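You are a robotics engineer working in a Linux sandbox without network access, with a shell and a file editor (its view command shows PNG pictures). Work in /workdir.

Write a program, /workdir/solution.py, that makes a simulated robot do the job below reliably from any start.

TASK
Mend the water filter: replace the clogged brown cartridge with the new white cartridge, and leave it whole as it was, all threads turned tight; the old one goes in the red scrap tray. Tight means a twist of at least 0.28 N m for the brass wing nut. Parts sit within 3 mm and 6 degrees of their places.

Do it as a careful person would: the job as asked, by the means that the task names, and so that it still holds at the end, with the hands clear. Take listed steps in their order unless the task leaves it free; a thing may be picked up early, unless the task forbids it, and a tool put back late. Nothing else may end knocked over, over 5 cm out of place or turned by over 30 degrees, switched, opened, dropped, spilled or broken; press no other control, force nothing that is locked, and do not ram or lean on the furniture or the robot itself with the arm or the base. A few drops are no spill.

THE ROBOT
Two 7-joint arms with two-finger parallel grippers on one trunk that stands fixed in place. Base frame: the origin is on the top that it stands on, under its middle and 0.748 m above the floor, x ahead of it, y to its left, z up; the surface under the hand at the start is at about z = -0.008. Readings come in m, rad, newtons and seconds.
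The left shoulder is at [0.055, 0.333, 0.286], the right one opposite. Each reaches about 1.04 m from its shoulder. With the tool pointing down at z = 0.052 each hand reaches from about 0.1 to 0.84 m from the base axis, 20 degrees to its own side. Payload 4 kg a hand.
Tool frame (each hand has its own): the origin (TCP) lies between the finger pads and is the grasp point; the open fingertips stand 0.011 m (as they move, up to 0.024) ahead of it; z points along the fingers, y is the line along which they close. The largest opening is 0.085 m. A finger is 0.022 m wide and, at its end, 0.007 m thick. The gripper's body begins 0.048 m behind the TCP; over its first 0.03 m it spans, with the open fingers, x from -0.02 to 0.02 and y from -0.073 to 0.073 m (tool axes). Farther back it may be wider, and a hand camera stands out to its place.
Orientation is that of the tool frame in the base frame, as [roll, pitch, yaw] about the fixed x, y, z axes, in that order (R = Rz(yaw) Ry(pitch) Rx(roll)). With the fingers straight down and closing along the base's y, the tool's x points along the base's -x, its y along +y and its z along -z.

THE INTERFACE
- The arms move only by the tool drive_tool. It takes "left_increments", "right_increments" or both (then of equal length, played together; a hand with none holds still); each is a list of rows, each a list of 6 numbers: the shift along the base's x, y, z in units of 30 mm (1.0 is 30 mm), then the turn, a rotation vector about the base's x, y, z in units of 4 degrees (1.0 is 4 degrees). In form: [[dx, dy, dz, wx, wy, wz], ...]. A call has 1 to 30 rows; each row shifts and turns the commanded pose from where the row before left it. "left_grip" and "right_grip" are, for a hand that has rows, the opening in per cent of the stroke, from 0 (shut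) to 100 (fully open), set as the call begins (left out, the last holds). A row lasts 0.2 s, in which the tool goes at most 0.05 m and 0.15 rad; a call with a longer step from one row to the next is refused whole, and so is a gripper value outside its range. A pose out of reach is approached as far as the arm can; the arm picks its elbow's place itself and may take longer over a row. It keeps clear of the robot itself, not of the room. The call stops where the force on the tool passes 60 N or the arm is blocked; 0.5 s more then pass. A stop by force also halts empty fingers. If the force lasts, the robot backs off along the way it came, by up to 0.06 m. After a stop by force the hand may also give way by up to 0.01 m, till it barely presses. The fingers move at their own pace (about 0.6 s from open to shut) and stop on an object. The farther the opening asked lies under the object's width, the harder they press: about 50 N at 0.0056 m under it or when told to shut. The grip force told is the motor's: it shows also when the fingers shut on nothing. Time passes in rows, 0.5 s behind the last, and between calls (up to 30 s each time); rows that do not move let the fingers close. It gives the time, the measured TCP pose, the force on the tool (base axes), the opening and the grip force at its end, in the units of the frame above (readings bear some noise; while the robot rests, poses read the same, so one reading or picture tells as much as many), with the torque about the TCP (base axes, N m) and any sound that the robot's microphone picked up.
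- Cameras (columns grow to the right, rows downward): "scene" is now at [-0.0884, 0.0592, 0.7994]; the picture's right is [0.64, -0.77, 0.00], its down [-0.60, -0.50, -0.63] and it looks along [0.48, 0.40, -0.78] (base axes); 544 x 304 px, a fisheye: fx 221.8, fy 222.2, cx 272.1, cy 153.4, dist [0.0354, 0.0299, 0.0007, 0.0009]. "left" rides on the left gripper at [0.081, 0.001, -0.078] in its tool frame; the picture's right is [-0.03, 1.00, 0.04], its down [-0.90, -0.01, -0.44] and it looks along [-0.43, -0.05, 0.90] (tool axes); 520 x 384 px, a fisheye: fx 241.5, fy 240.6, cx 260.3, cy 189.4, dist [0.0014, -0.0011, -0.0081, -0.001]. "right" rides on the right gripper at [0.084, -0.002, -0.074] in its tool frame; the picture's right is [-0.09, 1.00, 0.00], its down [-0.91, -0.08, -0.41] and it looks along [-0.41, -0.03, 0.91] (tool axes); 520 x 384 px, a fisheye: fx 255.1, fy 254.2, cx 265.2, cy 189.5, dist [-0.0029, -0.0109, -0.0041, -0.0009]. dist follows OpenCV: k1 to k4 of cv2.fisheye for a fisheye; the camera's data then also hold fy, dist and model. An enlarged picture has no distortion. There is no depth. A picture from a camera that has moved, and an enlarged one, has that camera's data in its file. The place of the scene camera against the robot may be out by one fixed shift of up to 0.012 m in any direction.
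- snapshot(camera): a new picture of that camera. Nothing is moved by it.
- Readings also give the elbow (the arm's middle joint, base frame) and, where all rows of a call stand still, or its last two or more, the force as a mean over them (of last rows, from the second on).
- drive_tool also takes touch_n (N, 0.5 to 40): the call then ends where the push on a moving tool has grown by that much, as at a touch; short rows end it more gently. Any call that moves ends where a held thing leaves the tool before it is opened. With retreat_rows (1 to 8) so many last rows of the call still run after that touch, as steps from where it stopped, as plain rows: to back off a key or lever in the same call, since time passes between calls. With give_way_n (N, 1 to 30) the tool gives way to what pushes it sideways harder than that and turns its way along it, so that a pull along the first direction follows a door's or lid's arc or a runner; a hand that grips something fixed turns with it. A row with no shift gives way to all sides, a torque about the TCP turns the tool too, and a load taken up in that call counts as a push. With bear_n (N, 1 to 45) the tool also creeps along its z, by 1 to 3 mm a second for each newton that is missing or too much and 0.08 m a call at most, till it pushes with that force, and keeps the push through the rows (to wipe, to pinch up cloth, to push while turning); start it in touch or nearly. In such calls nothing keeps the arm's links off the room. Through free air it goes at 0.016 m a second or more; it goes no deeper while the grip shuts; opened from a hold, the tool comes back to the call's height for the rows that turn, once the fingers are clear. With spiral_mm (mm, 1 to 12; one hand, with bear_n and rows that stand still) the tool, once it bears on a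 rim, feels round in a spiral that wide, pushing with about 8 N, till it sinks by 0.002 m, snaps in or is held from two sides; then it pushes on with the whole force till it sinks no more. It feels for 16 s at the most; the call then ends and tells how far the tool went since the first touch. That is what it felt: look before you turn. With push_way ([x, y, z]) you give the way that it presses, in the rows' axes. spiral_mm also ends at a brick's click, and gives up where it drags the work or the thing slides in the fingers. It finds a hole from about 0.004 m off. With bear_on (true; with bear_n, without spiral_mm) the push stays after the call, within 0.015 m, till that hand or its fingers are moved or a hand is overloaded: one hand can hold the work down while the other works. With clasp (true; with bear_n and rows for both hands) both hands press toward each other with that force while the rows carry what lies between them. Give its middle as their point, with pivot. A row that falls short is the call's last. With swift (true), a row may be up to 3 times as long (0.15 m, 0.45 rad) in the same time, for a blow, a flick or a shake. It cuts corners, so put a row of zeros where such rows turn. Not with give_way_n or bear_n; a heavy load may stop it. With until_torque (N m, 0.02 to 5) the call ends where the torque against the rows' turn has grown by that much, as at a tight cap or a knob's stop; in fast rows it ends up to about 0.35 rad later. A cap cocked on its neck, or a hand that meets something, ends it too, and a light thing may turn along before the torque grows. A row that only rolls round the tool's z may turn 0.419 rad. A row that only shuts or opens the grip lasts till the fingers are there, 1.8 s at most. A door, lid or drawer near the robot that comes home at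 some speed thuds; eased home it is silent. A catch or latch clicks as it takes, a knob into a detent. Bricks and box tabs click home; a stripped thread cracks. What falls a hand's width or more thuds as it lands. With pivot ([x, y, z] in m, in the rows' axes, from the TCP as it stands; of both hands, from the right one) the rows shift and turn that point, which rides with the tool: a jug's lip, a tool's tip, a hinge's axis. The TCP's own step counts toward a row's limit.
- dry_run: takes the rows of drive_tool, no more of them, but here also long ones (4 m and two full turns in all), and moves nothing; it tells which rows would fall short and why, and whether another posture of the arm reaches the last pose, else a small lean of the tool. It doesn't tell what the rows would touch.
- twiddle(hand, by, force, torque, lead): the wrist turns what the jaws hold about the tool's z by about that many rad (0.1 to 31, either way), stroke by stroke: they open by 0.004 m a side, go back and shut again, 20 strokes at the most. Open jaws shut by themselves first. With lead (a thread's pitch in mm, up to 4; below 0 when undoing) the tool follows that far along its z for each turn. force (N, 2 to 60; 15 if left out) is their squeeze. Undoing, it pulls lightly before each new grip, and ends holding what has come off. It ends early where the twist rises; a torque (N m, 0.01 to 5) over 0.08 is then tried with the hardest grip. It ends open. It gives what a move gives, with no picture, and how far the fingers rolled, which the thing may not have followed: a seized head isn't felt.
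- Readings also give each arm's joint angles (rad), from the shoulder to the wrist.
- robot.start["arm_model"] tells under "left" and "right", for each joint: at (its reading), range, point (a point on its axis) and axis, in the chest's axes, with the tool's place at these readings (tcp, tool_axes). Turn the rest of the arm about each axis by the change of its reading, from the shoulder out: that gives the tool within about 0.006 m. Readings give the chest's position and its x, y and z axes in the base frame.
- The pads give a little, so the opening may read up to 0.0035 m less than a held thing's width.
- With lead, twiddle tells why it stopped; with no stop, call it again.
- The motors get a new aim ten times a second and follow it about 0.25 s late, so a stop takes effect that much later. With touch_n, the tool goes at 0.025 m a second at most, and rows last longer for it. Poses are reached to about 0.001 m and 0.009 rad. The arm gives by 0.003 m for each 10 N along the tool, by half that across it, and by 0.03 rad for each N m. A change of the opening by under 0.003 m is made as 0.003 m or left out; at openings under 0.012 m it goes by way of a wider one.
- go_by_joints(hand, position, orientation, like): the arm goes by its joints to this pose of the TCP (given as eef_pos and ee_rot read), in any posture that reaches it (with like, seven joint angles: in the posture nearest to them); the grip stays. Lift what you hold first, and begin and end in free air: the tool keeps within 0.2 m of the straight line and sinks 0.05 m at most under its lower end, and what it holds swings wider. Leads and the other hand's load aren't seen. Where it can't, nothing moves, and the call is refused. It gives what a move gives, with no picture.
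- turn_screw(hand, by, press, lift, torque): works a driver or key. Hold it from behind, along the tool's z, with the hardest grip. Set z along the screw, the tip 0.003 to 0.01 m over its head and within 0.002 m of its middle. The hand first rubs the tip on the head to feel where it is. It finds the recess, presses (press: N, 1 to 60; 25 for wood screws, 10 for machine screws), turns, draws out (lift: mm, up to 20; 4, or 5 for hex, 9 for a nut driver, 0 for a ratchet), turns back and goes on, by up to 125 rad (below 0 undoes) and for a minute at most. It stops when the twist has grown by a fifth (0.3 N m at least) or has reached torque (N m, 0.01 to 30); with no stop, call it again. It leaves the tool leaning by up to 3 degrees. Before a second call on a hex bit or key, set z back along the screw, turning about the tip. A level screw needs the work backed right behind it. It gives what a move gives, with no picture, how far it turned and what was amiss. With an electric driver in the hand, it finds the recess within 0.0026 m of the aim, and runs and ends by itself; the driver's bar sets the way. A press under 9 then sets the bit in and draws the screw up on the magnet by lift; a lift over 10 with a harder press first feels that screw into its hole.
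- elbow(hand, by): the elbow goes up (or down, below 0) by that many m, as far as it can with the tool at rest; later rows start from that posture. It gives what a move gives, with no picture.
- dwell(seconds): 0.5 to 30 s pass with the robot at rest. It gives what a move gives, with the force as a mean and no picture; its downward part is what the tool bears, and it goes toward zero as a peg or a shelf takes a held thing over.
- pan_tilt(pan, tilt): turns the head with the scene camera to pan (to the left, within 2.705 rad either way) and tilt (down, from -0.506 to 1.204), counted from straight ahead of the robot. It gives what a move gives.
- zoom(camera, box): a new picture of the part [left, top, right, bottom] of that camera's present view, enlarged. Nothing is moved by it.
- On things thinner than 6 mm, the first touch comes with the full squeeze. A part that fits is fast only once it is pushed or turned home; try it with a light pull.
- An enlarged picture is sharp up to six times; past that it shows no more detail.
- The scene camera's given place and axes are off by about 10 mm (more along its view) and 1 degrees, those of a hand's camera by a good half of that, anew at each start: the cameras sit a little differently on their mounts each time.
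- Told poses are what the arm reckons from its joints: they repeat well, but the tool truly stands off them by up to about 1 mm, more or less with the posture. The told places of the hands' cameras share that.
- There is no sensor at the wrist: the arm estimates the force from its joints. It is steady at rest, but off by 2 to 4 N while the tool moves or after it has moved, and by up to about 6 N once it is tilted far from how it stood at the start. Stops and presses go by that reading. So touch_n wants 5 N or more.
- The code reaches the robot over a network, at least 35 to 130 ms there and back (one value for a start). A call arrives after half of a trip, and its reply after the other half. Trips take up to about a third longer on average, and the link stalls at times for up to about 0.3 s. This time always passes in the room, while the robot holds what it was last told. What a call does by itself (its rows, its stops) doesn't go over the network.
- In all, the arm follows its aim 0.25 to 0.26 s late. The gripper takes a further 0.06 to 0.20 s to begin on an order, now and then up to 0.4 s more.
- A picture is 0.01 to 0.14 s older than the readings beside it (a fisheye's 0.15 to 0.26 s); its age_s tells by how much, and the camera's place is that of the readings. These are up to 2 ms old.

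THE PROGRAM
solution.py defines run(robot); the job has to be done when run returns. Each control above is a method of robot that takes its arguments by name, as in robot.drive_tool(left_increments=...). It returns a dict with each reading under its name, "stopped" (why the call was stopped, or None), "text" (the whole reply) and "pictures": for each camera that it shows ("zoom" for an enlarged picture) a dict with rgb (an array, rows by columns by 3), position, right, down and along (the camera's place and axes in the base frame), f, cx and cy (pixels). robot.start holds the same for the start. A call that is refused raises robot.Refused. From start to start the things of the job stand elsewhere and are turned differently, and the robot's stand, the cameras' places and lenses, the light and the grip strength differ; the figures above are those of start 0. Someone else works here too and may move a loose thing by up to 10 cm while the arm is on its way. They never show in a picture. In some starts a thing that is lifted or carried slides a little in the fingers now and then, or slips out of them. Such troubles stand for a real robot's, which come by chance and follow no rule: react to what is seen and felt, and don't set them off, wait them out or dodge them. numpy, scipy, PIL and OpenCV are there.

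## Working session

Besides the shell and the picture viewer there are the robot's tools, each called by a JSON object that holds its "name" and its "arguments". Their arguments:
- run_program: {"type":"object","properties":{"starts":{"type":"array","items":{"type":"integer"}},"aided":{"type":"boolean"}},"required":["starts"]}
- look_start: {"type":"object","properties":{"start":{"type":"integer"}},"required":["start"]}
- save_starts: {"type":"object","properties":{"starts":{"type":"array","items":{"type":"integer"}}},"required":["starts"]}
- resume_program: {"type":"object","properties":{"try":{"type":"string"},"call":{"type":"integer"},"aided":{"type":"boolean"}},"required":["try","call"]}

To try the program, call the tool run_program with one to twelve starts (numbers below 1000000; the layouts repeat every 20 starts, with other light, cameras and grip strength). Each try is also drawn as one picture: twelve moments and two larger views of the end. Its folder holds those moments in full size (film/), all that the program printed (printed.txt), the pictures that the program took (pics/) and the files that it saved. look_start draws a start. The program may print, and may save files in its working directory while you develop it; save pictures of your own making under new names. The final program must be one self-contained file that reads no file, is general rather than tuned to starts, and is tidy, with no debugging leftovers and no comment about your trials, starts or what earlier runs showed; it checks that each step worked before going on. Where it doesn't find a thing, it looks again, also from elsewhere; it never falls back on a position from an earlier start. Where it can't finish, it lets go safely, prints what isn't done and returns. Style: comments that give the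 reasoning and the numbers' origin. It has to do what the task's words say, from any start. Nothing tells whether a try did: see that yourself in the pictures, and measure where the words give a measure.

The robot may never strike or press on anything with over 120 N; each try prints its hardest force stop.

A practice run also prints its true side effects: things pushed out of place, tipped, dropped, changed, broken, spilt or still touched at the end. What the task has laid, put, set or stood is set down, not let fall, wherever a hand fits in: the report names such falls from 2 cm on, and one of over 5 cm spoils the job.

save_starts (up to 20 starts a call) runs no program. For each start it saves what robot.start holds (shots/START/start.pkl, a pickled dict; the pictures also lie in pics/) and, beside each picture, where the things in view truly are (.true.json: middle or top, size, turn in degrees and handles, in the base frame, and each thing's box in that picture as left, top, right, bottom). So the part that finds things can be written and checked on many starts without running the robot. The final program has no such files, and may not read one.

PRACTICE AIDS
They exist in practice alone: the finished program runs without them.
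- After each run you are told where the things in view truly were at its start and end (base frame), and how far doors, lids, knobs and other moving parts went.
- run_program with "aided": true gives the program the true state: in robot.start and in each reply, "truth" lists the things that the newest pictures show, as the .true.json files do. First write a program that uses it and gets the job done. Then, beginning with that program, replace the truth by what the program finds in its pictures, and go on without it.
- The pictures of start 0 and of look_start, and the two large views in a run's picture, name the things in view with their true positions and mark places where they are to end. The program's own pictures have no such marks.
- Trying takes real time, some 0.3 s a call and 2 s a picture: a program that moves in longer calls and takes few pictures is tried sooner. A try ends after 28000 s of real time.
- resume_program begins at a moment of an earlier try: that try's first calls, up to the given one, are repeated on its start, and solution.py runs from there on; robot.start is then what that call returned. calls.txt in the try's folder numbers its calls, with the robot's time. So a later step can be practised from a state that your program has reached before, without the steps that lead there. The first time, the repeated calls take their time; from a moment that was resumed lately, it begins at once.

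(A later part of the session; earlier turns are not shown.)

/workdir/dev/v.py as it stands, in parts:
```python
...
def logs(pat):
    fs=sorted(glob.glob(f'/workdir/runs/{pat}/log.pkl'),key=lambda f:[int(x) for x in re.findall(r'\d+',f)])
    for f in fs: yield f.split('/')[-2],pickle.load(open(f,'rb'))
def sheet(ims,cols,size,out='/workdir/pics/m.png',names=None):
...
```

View /workdir/pics/m.png

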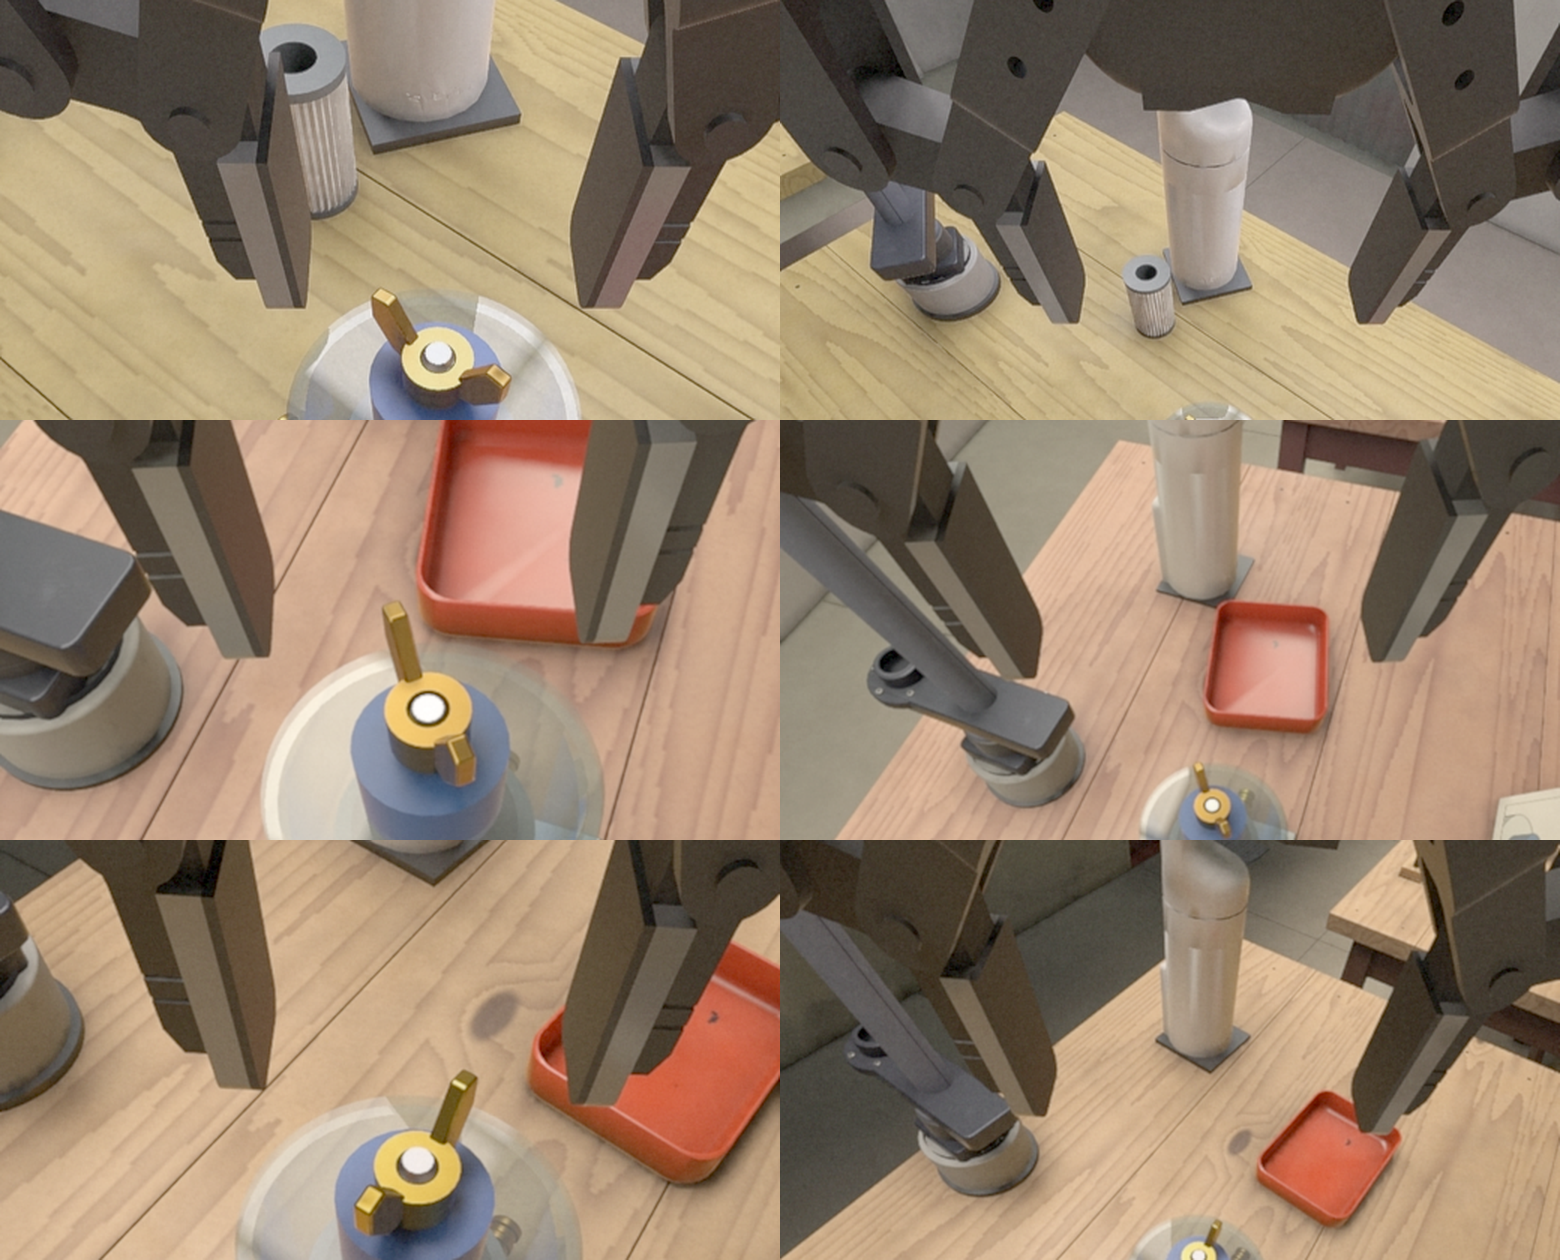

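```bash
cd /workdir && ls dev runs | head -80 && cat dev/lib.py && nproc && free -g
```

```text
dev:
e10.py
e2.py
e3.py
e4.py
e5.py
e6.py
e7.py
e8.py
e9.py
lib.py
model1.py
sq.sh
t.py
v.py

runs:
002_start1
003_start1
004_start1
005_start1
006_start1
007_start1
008_start1
010_start0
010_start11
010_start13
010_start14
010_start16
010_start17
010_start19
010_start2
010_start4
010_start6
010_start7
010_start8
011_start1
012_start1
013_start1
014_start1
import numpy as np, pickle, math, time
from scipy.spatial.transform import Rotation as Rot
from PIL import Image
np.set_printoptions(precision=4,suppress=True,linewidth=200)
def proj(p,P):
    d=np.asarray(P,float)-p['position']
    x,y,z=d@p['right'],d@p['down'],d@p['along']
    if p.get('model')=='fisheye':
        r=np.hypot(x,y); th=np.arctan2(r,z); k=p['dist']
        td=th*(1+k[0]*th**2+k[1]*th**4+k[2]*th**6+k[3]*th**8)
        return np.array([p['cx']+p['f']*td*x/r,p['cy']+p['fy']*td*y/r])
    return np.array([p['cx']+p['f']*x/z,p['cy']+p.get('fy',p['f'])*y/z])
def down(psi,tilt=0): return Rot.from_euler('z',psi)*Rot.from_euler('x',np.pi)*Rot.from_euler('y',tilt)
class A:
    def __init__(s,robot,h):
        s.r=robot; s.last=robot.start; s.h=h; s.p,s.R=s.pose(); s.log=[]
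        pic=robot.start['pictures'].get(h) or robot.snapshot(camera=h)['pictures'][h]
        s.pic=pic; s.cp=s.R.inv().apply(pic['position']-s.p); s.cR=s.R.inv().apply([pic[k] for k in('right','down','along')])
    def pose(s): return np.array(s.last[s.h+'_eef_pos']),Rot.from_euler('xyz',s.last[s.h+'_ee_rot'])
    def sync(s): s.p,s.R=s.pose()
    def rows(s,d,w,n,grip=None,still=0,**kw):
        d=np.array(d,float); w=np.array(w,float)
        rows=[[float(v) for v in list(d/n/0.03)+list(np.degrees(w)/n/4)]]*n+[[0]*6]*still
        if grip is not None: kw[s.h+'_grip']=grip/0.085*100
        while rows:
            s.last=s.r.drive_tool(**{s.h+'_increments':rows[:30]},**kw); rows=rows[30:]
            if s.last['stopped']: break
        s.p=s.p+d; s.R=Rot.from_rotvec(w)*s.R
        return s.last
    def move(s,p,R=None,v=0.04,**kw):
        R=s.R if R is None else R
        d=np.array(p)-s.p; w=(R*s.R.inv()).as_rotvec()
        return s.rows(d,w,max(1,math.ceil(max(np.linalg.norm(d)/v,np.linalg.norm(w)/0.13))),**kw)
    def spin(s,a,dz=0,step=0.14,**kw):
        return s.rows([0,0,dz],[0,0,a],max(1,math.ceil(abs(a)/step)),**kw)
    def grip(s,w): return s.rows([0,0,0],[0,0,0],1,grip=w)
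    def show(s,tag,names=()):
        r=s.last; h=s.h; p,R=s.pose()
        extra=[l.replace("the commanded pose now lies on the row's line, as far along as the tool got",'').replace('the force on the tool changed by as much as was asked','TOUCH') for l in r['text'].split('\n') if not l.startswith(('left_','right_','chest','head','clock','left joints','right joints'))]
        print(f"{tag} t={r['clock']} p={p} dp={np.round((p-s.p)*1000,1)} dR={np.round((R*s.R.inv()).as_rotvec(),3)} F={r[h+'_ft_force']} T={r[h+'_torque']} w={r[h+'_gripper_width']} g={r[h+'_gripper_force']} q7={r[h+'_joint angles'][6]} {extra or ''}")
        for t in r.get('truth',[]):
            if any(n in t['name'] for n in names): print('      ',t['name'],t.get('centre'),t['yaw'],t.get('tilt'),t.get('foot_top_z'))
    def zoom(s,P,half,name=None):
        p,R=s.pose(); pic=dict(s.pic); pic['position']=p+R.apply(s.cp)
        pic['right'],pic['down'],pic['along']=R.apply(s.cR)
        u,v=proj(pic,P); u=np.clip(u,half,520-half); v=np.clip(v,half,384-half)
        z=s.r.zoom(camera=s.h,box=[int(u-half),int(v-half),int(u+half),int(v+half)]); s.keys=list(z); s.last={**s.last,**z}
        s.log.append((name,s.last))
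        if name: Image.fromarray(s.last['pictures']['zoom']['rgb']).save(name+'.png')
    def snap(s,name=None):
        z=s.r.snapshot(camera=s.h); s.keys=list(z); s.last={**s.last,**z}; s.log.append((name,s.last))
        if name: Image.fromarray(s.last['pictures'][s.h]['rgb']).save(name+'.png')
from scipy.optimize import least_squares
class Kin:
    def __init__(s,start,h):
        m=start['arm_model'][h]; s.q0=np.array(m['at']); s.rng=np.array(m['range'])
        o=np.array(start['chest position']); s.pt=np.array(m['point'])+o; s.ax=np.array(m['axis']); s.ax/=np.linalg.norm(s.ax,axis=1)[:,None]
        s.tcp=np.array(m['tcp'])+o; s.R0=Rot.from_matrix(np.array(m['tool_axes']).T).as_matrix()
    def fk(s,q):
        R=np.eye(3); t=np.zeros(3); pts=[]
        Rs=Rot.from_rotvec(s.ax*(q-s.q0)[:,None]).as_matrix()
        for i in range(7):
            pts.append(R@s.pt[i]+t); t=t+R@(s.pt[i]-Rs[i]@s.pt[i]); R=R@Rs[i]
        return R@s.tcp+t,R@s.R0,np.array(pts)
    def ik(s,p,R):
        az=np.arctan2(*(np.array(p)-s.pt[0])[1::-1])
        x=R.apply([1,0,0]); rel=(np.arctan2(x[1],x[0])-az+np.pi)%(2*np.pi)-np.pi
        sg=np.sign(s.ax[0][2])
        def full(v): return np.insert(v,2,0)
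        def res(v):
            a,b,_=s.fk(full(v)); return np.r_[a-p,0.3*Rot.from_matrix(b@R.as_matrix().T).as_rotvec()]
        r=least_squares(res,[sg*az,0.5,1.5,0,1.1,sg*rel],method='lm')
        return full(r.x),np.abs(r.fun).max()
def go(b,p,R,q=None):
    if q is None: q=b.k.ik(np.array(p),R)[0]
    b.last=b.r.go_by_joints(hand=b.h,position=[float(v) for v in p],orientation=[float(v) for v in R.as_euler('xyz')],like=[float(v) for v in q])
    b.p=np.array(p,float); b.R=R
    if b.last['stopped']: b.show('go')
def goq(b,q):
    p,R,_=b.k.fk(np.array(q,float)); go(b,p,Rot.from_matrix(R),q)
def at(xy,z): return np.array([xy[0],xy[1],z])
2
               total        used        free      shared  buff/cache   available
Mem:               3           0           3           0           0           3
Swap:              0           0           0
```

```bash
cd /workdir && cat dev/v.py && cat dev/model1.py && cat dev/e10.py && cat mont.py
```

```text
import pickle,glob,re,numpy as np,cv2
from PIL import Image, ImageDraw
np.set_printoptions(precision=4,suppress=True,linewidth=200)
def logs(pat):
    fs=sorted(glob.glob(f'/workdir/runs/{pat}/log.pkl'),key=lambda f:[int(x) for x in re.findall(r'\d+',f)])
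    for f in fs: yield f.split('/')[-2],pickle.load(open(f,'rb'))
def sheet(ims,cols,size,out='/workdir/pics/m.png',names=None):
    o=[]
    for i,a in enumerate(ims):
        im=Image.fromarray(np.ascontiguousarray(a)).convert('RGB'); k=size/im.size[0]; im=im.resize((size,int(im.size[1]*k)),Image.LANCZOS)
        if names: ImageDraw.Draw(im).text((3,3),str(names[i]),fill=(255,0,255))
        o.append(im)
    h=max(i.size[1] for i in o); M=Image.new('RGB',(cols*size,-(-len(o)//cols)*h))
    for i,im in enumerate(o): M.paste(im,((i%cols)*size,(i//cols)*h))
    M.save(out)
MODEL={'arm_model': {'left': {'at': [0.47752, 0.19705, -0.24731, 1.28997, 0.04835, 1.66016, 2.42513], 'range': [[-3.05433, 3.05433], [-2.19911, 2.19911], [-3.05433, 3.05433], [0.03491, 2.53073], [-3.05433, 3.05433], [-2.04204, 2.04204], [-3.05433, 3.05433]], 'point': [[0.06, 0.33, -0.1283], [0.0625, 0.3348, 0.0], [0.102, 0.3215, 0.2063], [0.1344, 0.2978, 0.413], [0.2868, 0.1567, 0.4319], [0.3663, 0.0874, 0.4414], [0.3662, 0.0873, 0.2739]], 'axis': [[0.0, 0.0, -1.0], [0.4596, 0.8881, 0.0], [0.1739, -0.09, 0.9806], [0.6588, 0.7508, -0.0479], [0.7515, -0.6537, 0.0893], [0.6563, 0.7545, 0.0002], [0.0002, 0.0002, -1.0]], 'slides': [False, False, False, False, False, False, False], 'tcp': [0.3662, 0.0873, 0.1318], 'tool_axes': [[-1.0, -0.0006, -0.0002], [-0.0006, 1.0, 0.0002], [0.0002, 0.0002, -1.0]]}, 'right': {'at': [1.40167, -0.13596, 0.8121, 1.56399, 0.09756, 1.67255, 2.55726], 'range': [[-3.05433, 3.05433], [-2.19911, 2.19911], [-3.05433, 3.05433], [0.03491, 2.53073], [-3.05433, 3.05433], [-2.04204, 2.04204], [-3.05433, 3.05433]], 'point': [[0.06, -0.33, -0.1283], [0.0653, -0.3309, 0.0], [0.0668, -0.3601, 0.2085], [0.0584, -0.383, 0.4175], [0.2279, -0.2633, 0.439], [0.3157, -0.205, 0.4496], [0.3152, -0.2048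, 0.2822]], 'axis': [[0.0, 0.0, 1.0], [-0.9857, 0.1683, 0.0], [0.0228, 0.1336, -0.9908], [-0.5572, 0.8246, 0.0984], [-0.8299, -0.5488, -0.1001], [-0.5517, 0.834, 0.0014], [0.0021, -0.0003, 1.0]], 'slides': [False, False, False, False, False, False, False], 'tcp': [0.3149, -0.2048, 0.1401], 'tool_axes': [[-1.0, -0.0001, 0.0021], [-0.0001, 1.0, 0.0003], [-0.0021, 0.0003, -1.0]]}}, 'chest position': [0.0, 0.0001, 0.2859]}
def run(robot):
    a=A(robot,'right'); a.k=Kin(MODEL,'right')
    def tr(n): return [t for t in a.last['truth'] if n in t['name']][0]
    def yaw(R): x=R.apply([1,0,0]); return np.arctan2(x[1],x[0])
    def regrip(off):
        a.grip(0.05); a.sync()
        d=(np.radians(tr('wing')['yaw']+off)-yaw(a.R)+np.pi/2)%np.pi-np.pi/2
        a.move([0.2987,-0.041,0.195],down(yaw(a.R)+d),still=3); print('free',a.last['right_torque'][2]); a.grip(0)
    def rep():
        r=a.last; ex=[l for l in r['text'].split('\n') if not l.startswith(('left','right_','right joints','chest','head','clock'))]
        print(tr('wing')['yaw'],r['right_torque'][2],round((a.pose()[1]*a.R.inv()).as_rotvec()[2],3),r['right_gripper_width'],ex or '',end=' | ')
        return ex
    regrip(22.5)
    for k in range(16): a.spin(0.08,still=2); rep()
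    print()
    regrip(-22.5)
    for k in range(60):
        a.spin(-0.06,still=2)
        if rep(): print(list(a.last)); break
    for k in range(3): a.spin(-0.06,still=2); rep()
import sys,numpy as np
from PIL import Image, ImageDraw
# usage: mont.py out cols size rot files...
out,cols,size,rot=sys.argv[1],int(sys.argv[2]),int(sys.argv[3]),int(sys.argv[4])
ims=[]
for f in sys.argv[5:]:
    im=Image.open(f).convert('RGB').rotate(rot,expand=True); k=size/im.size[0]
    im=im.resize((size,int(im.size[1]*k)),Image.LANCZOS)
    ImageDraw.Draw(im).text((3,3),f.replace('runs/','').replace('pics/','').replace('.png',''),fill=(255,0,255)); ims.append(im)
h=max(i.size[1] for i in ims); rows=-(-len(ims)//cols)
M=Image.new('RGB',(cols*size,rows*h))
for i,im in enumerate(ims): M.paste(im,((i%cols)*size,(i//cols)*h))
M.save(out)
```

```bash
cd /workdir && cat dev/e6.py && cat > dev/t.py <<'E'
from v import *
ims=[];n=[]
for name,L in logs('010_*'):
    ims.append(L['S'][1][1]['pictures']['zoom']['rgb']); n.append(name)
sheet(ims,4,480,names=n)
E
cd dev && python t.py; python -c "
import cv2,scipy,numpy;print(cv2.__version__,scipy.__version__,numpy.__version__)"
```

```text
def run(robot):
    t0=time.time()
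    T={t['name']:t for t in robot.start['truth']}
    arms={h:A(robot,h) for h in('left','right')}
    for h,b in arms.items(): b.k=Kin(robot.start,h)
    def goq(b,q):
        p,R,_=b.k.fk(np.array(q,float)); go(b,p,Rot.from_matrix(R),q)
    def go(b,p,R,q=None):
        if q is None: q=b.k.ik(np.array(p),R)[0]
        try:
            b.last=robot.go_by_joints(hand=b.h,position=[float(v) for v in p],orientation=[float(v) for v in R.as_euler('xyz')],like=[float(v) for v in q])
        except robot.Refused as e:
            print('refused',e); raise
        b.p=np.array(p,float); b.R=R
        if np.abs(np.array(q)-b.last[b.h+'_joint angles']).max()>0.1 or b.last['stopped']: b.show('go'); print('   ',np.array(q),b.last[b.h+'_joint angles'])
    mid=arms['left'].p+arms['right'].p; az=np.arctan2(mid[1],mid[0])
    for b in sorted(arms.values(),key=lambda b:-b.p[2]): goq(b,[az*np.sign(b.k.ax[0][2]),0,0,0.35,0,1.85,0])
    robot.pan_tilt(pan=float(az),tilt=1.0)
    S=[('snap',robot.snapshot(camera='scene')),('wide',robot.zoom(camera='scene',box=[112,14,432,290]))]
    T.update({t['name']:t for t in S[0][1]['truth']})
    c=np.array(T['clear filter dome']['centre']); top=T['clear filter dome']['foot_top_z'][1]; K=np.array([c[0],c[1],top])
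    a=min(arms.values(),key=lambda b:abs(np.hypot(*(c-b.k.pt[0])[:2])-0.43))
    phi=np.arctan2(*(c-a.k.pt[0])[1::-1])
    go(a,[c[0],c[1],0.32],down(phi)); a.rows([0,0,0],[0,0,0],1)
    a.snap(); a.zoom(K-[0,0,0.05],70); a.zoom(a.p,150)
    for k,(dy,tl) in enumerate(((0,0),(2.0,0),(-2.0,0),(0,0.3),(0,-0.4))):
        R=down(phi+dy,tl)
        if k==2: a.spin(-2,step=.4)
        a.move(K-R.apply([0,0,0.065]),R,still=2,grip=0.05)
        a.zoom(K-[0,0,0.02],75)
        if k<3: a.zoom(a.p,100)
    a.move([c[0],c[1],0.32],down(phi))
    W=np.array(T['white cartridge']['centre']); log=a.log
    if 0.2<np.hypot(*(W-a.k.pt[0])[:2])<0.62:
        go(a,[W[0],W[1],0.30],down(np.arctan2(*(W-a.k.pt[0])[1::-1]))); a.rows([0,0,0],[0,0,0],1); a.zoom(W,110)
    pickle.dump(dict(start=robot.start,T=T,S=S,log=log,h=a.h),open('log.pkl','wb'))
    print(round(time.time()-t0))
4.12.0 1.16.1 2.3.5
```

View /workdir/pics/m.png

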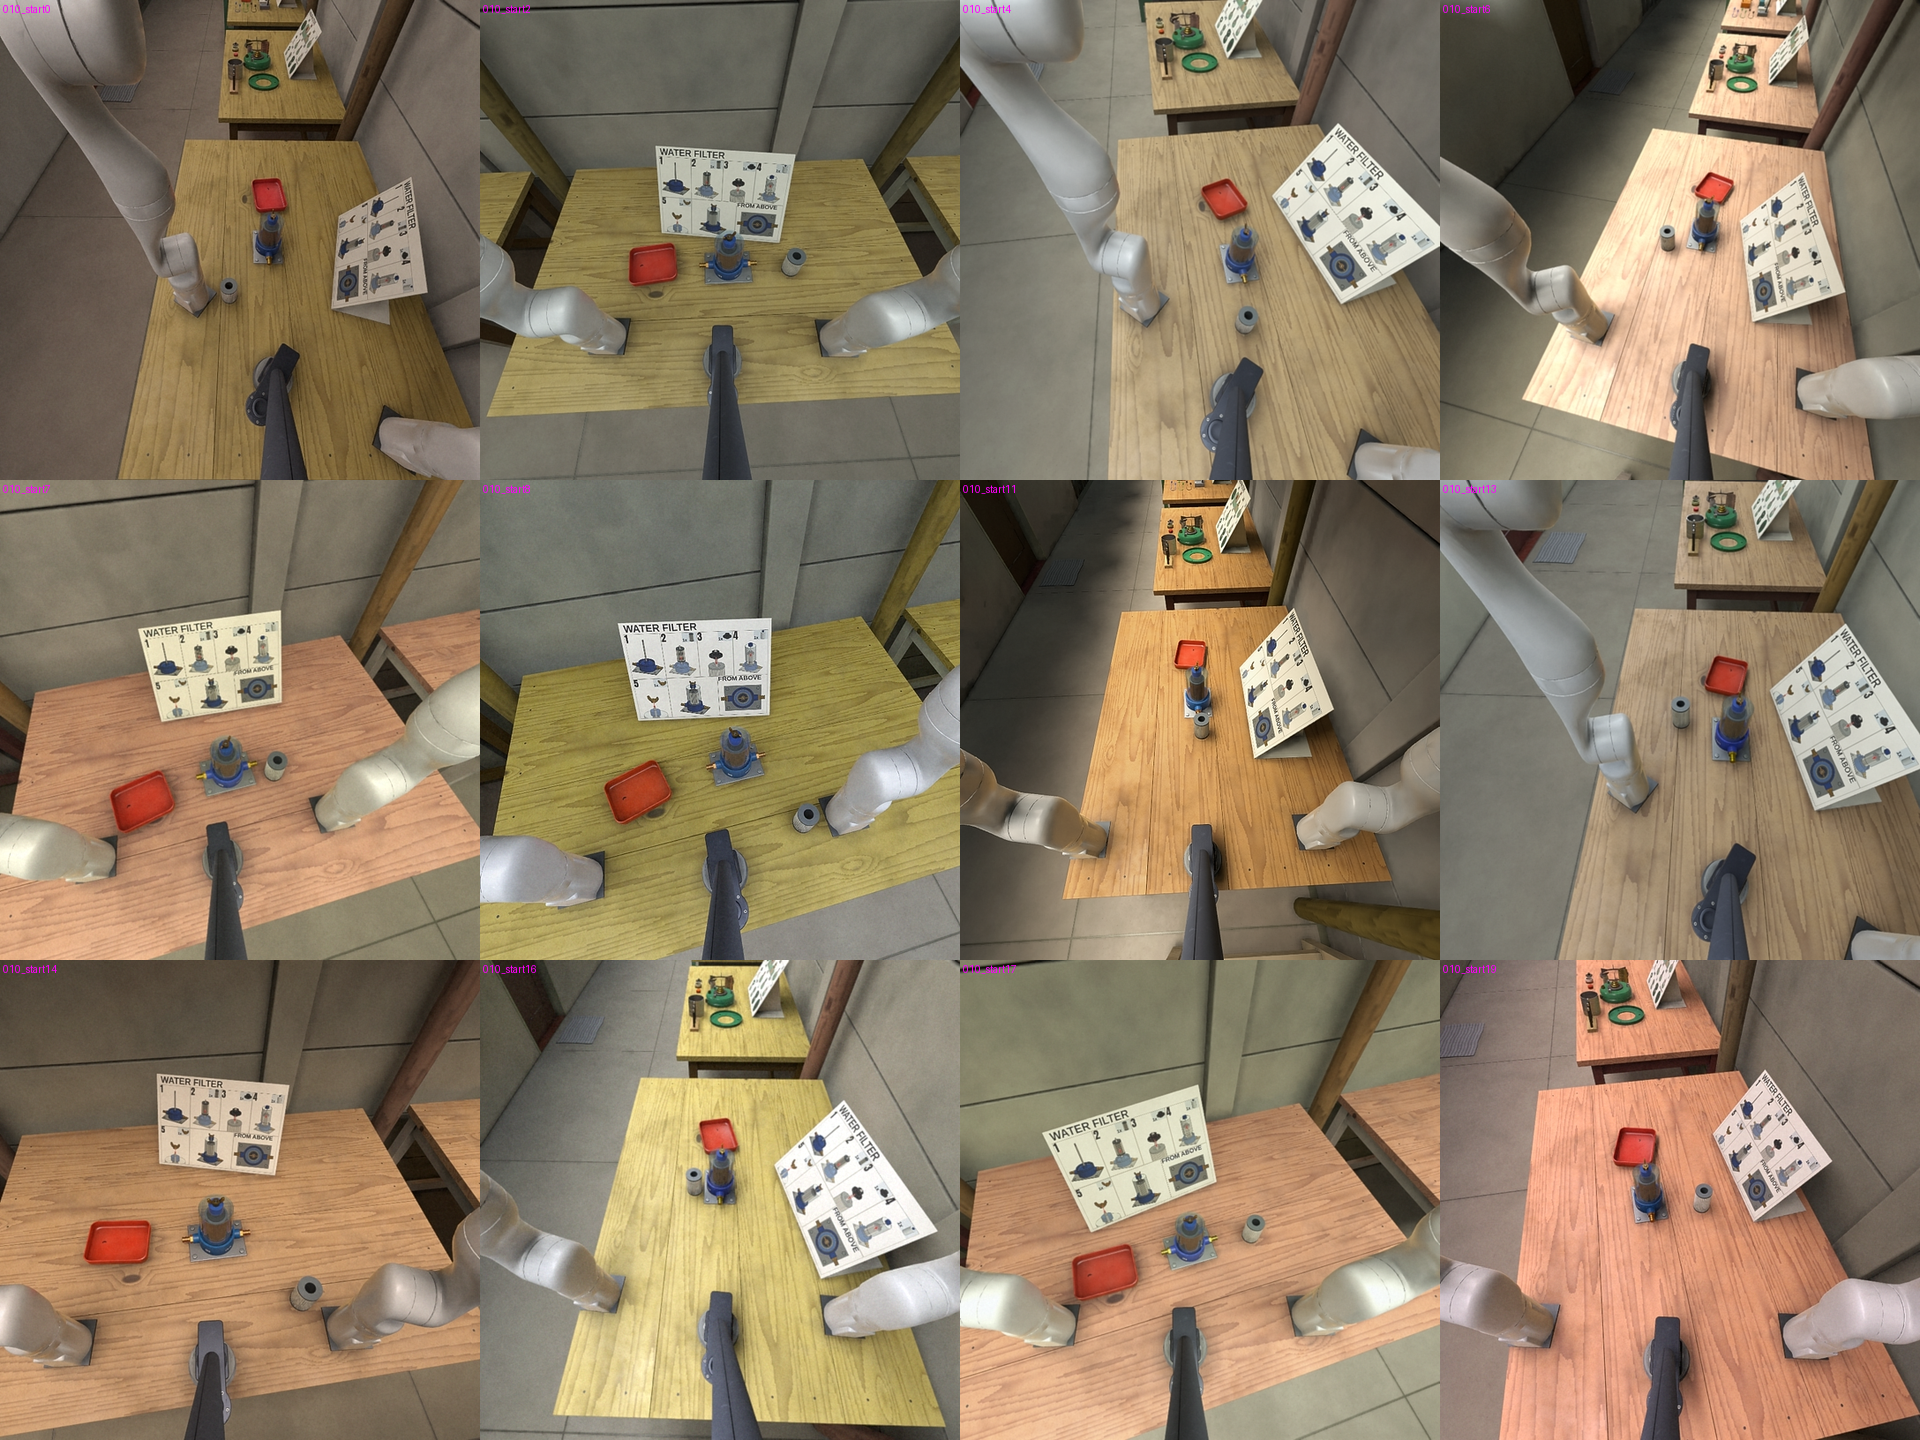

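```bash
cd /workdir && cat > dev/t.py <<'E'
from v import *
ims=[];n=[]
for name,L in list(logs('010_*'))[:12:5]:
    for k in (1,3,4,5,9,11):
        if k<len(L['log']):
            p=L['log'][k][1]['pictures']; ims.append(p['zoom']['rgb']); n.append(name+' '+str(k))
        else: ims.append(np.zeros((520,520,3),np.uint8)); n.append('')
sheet(ims,6,330,names=n)
E
cd dev && python t.py
```

```text
(no output)
```

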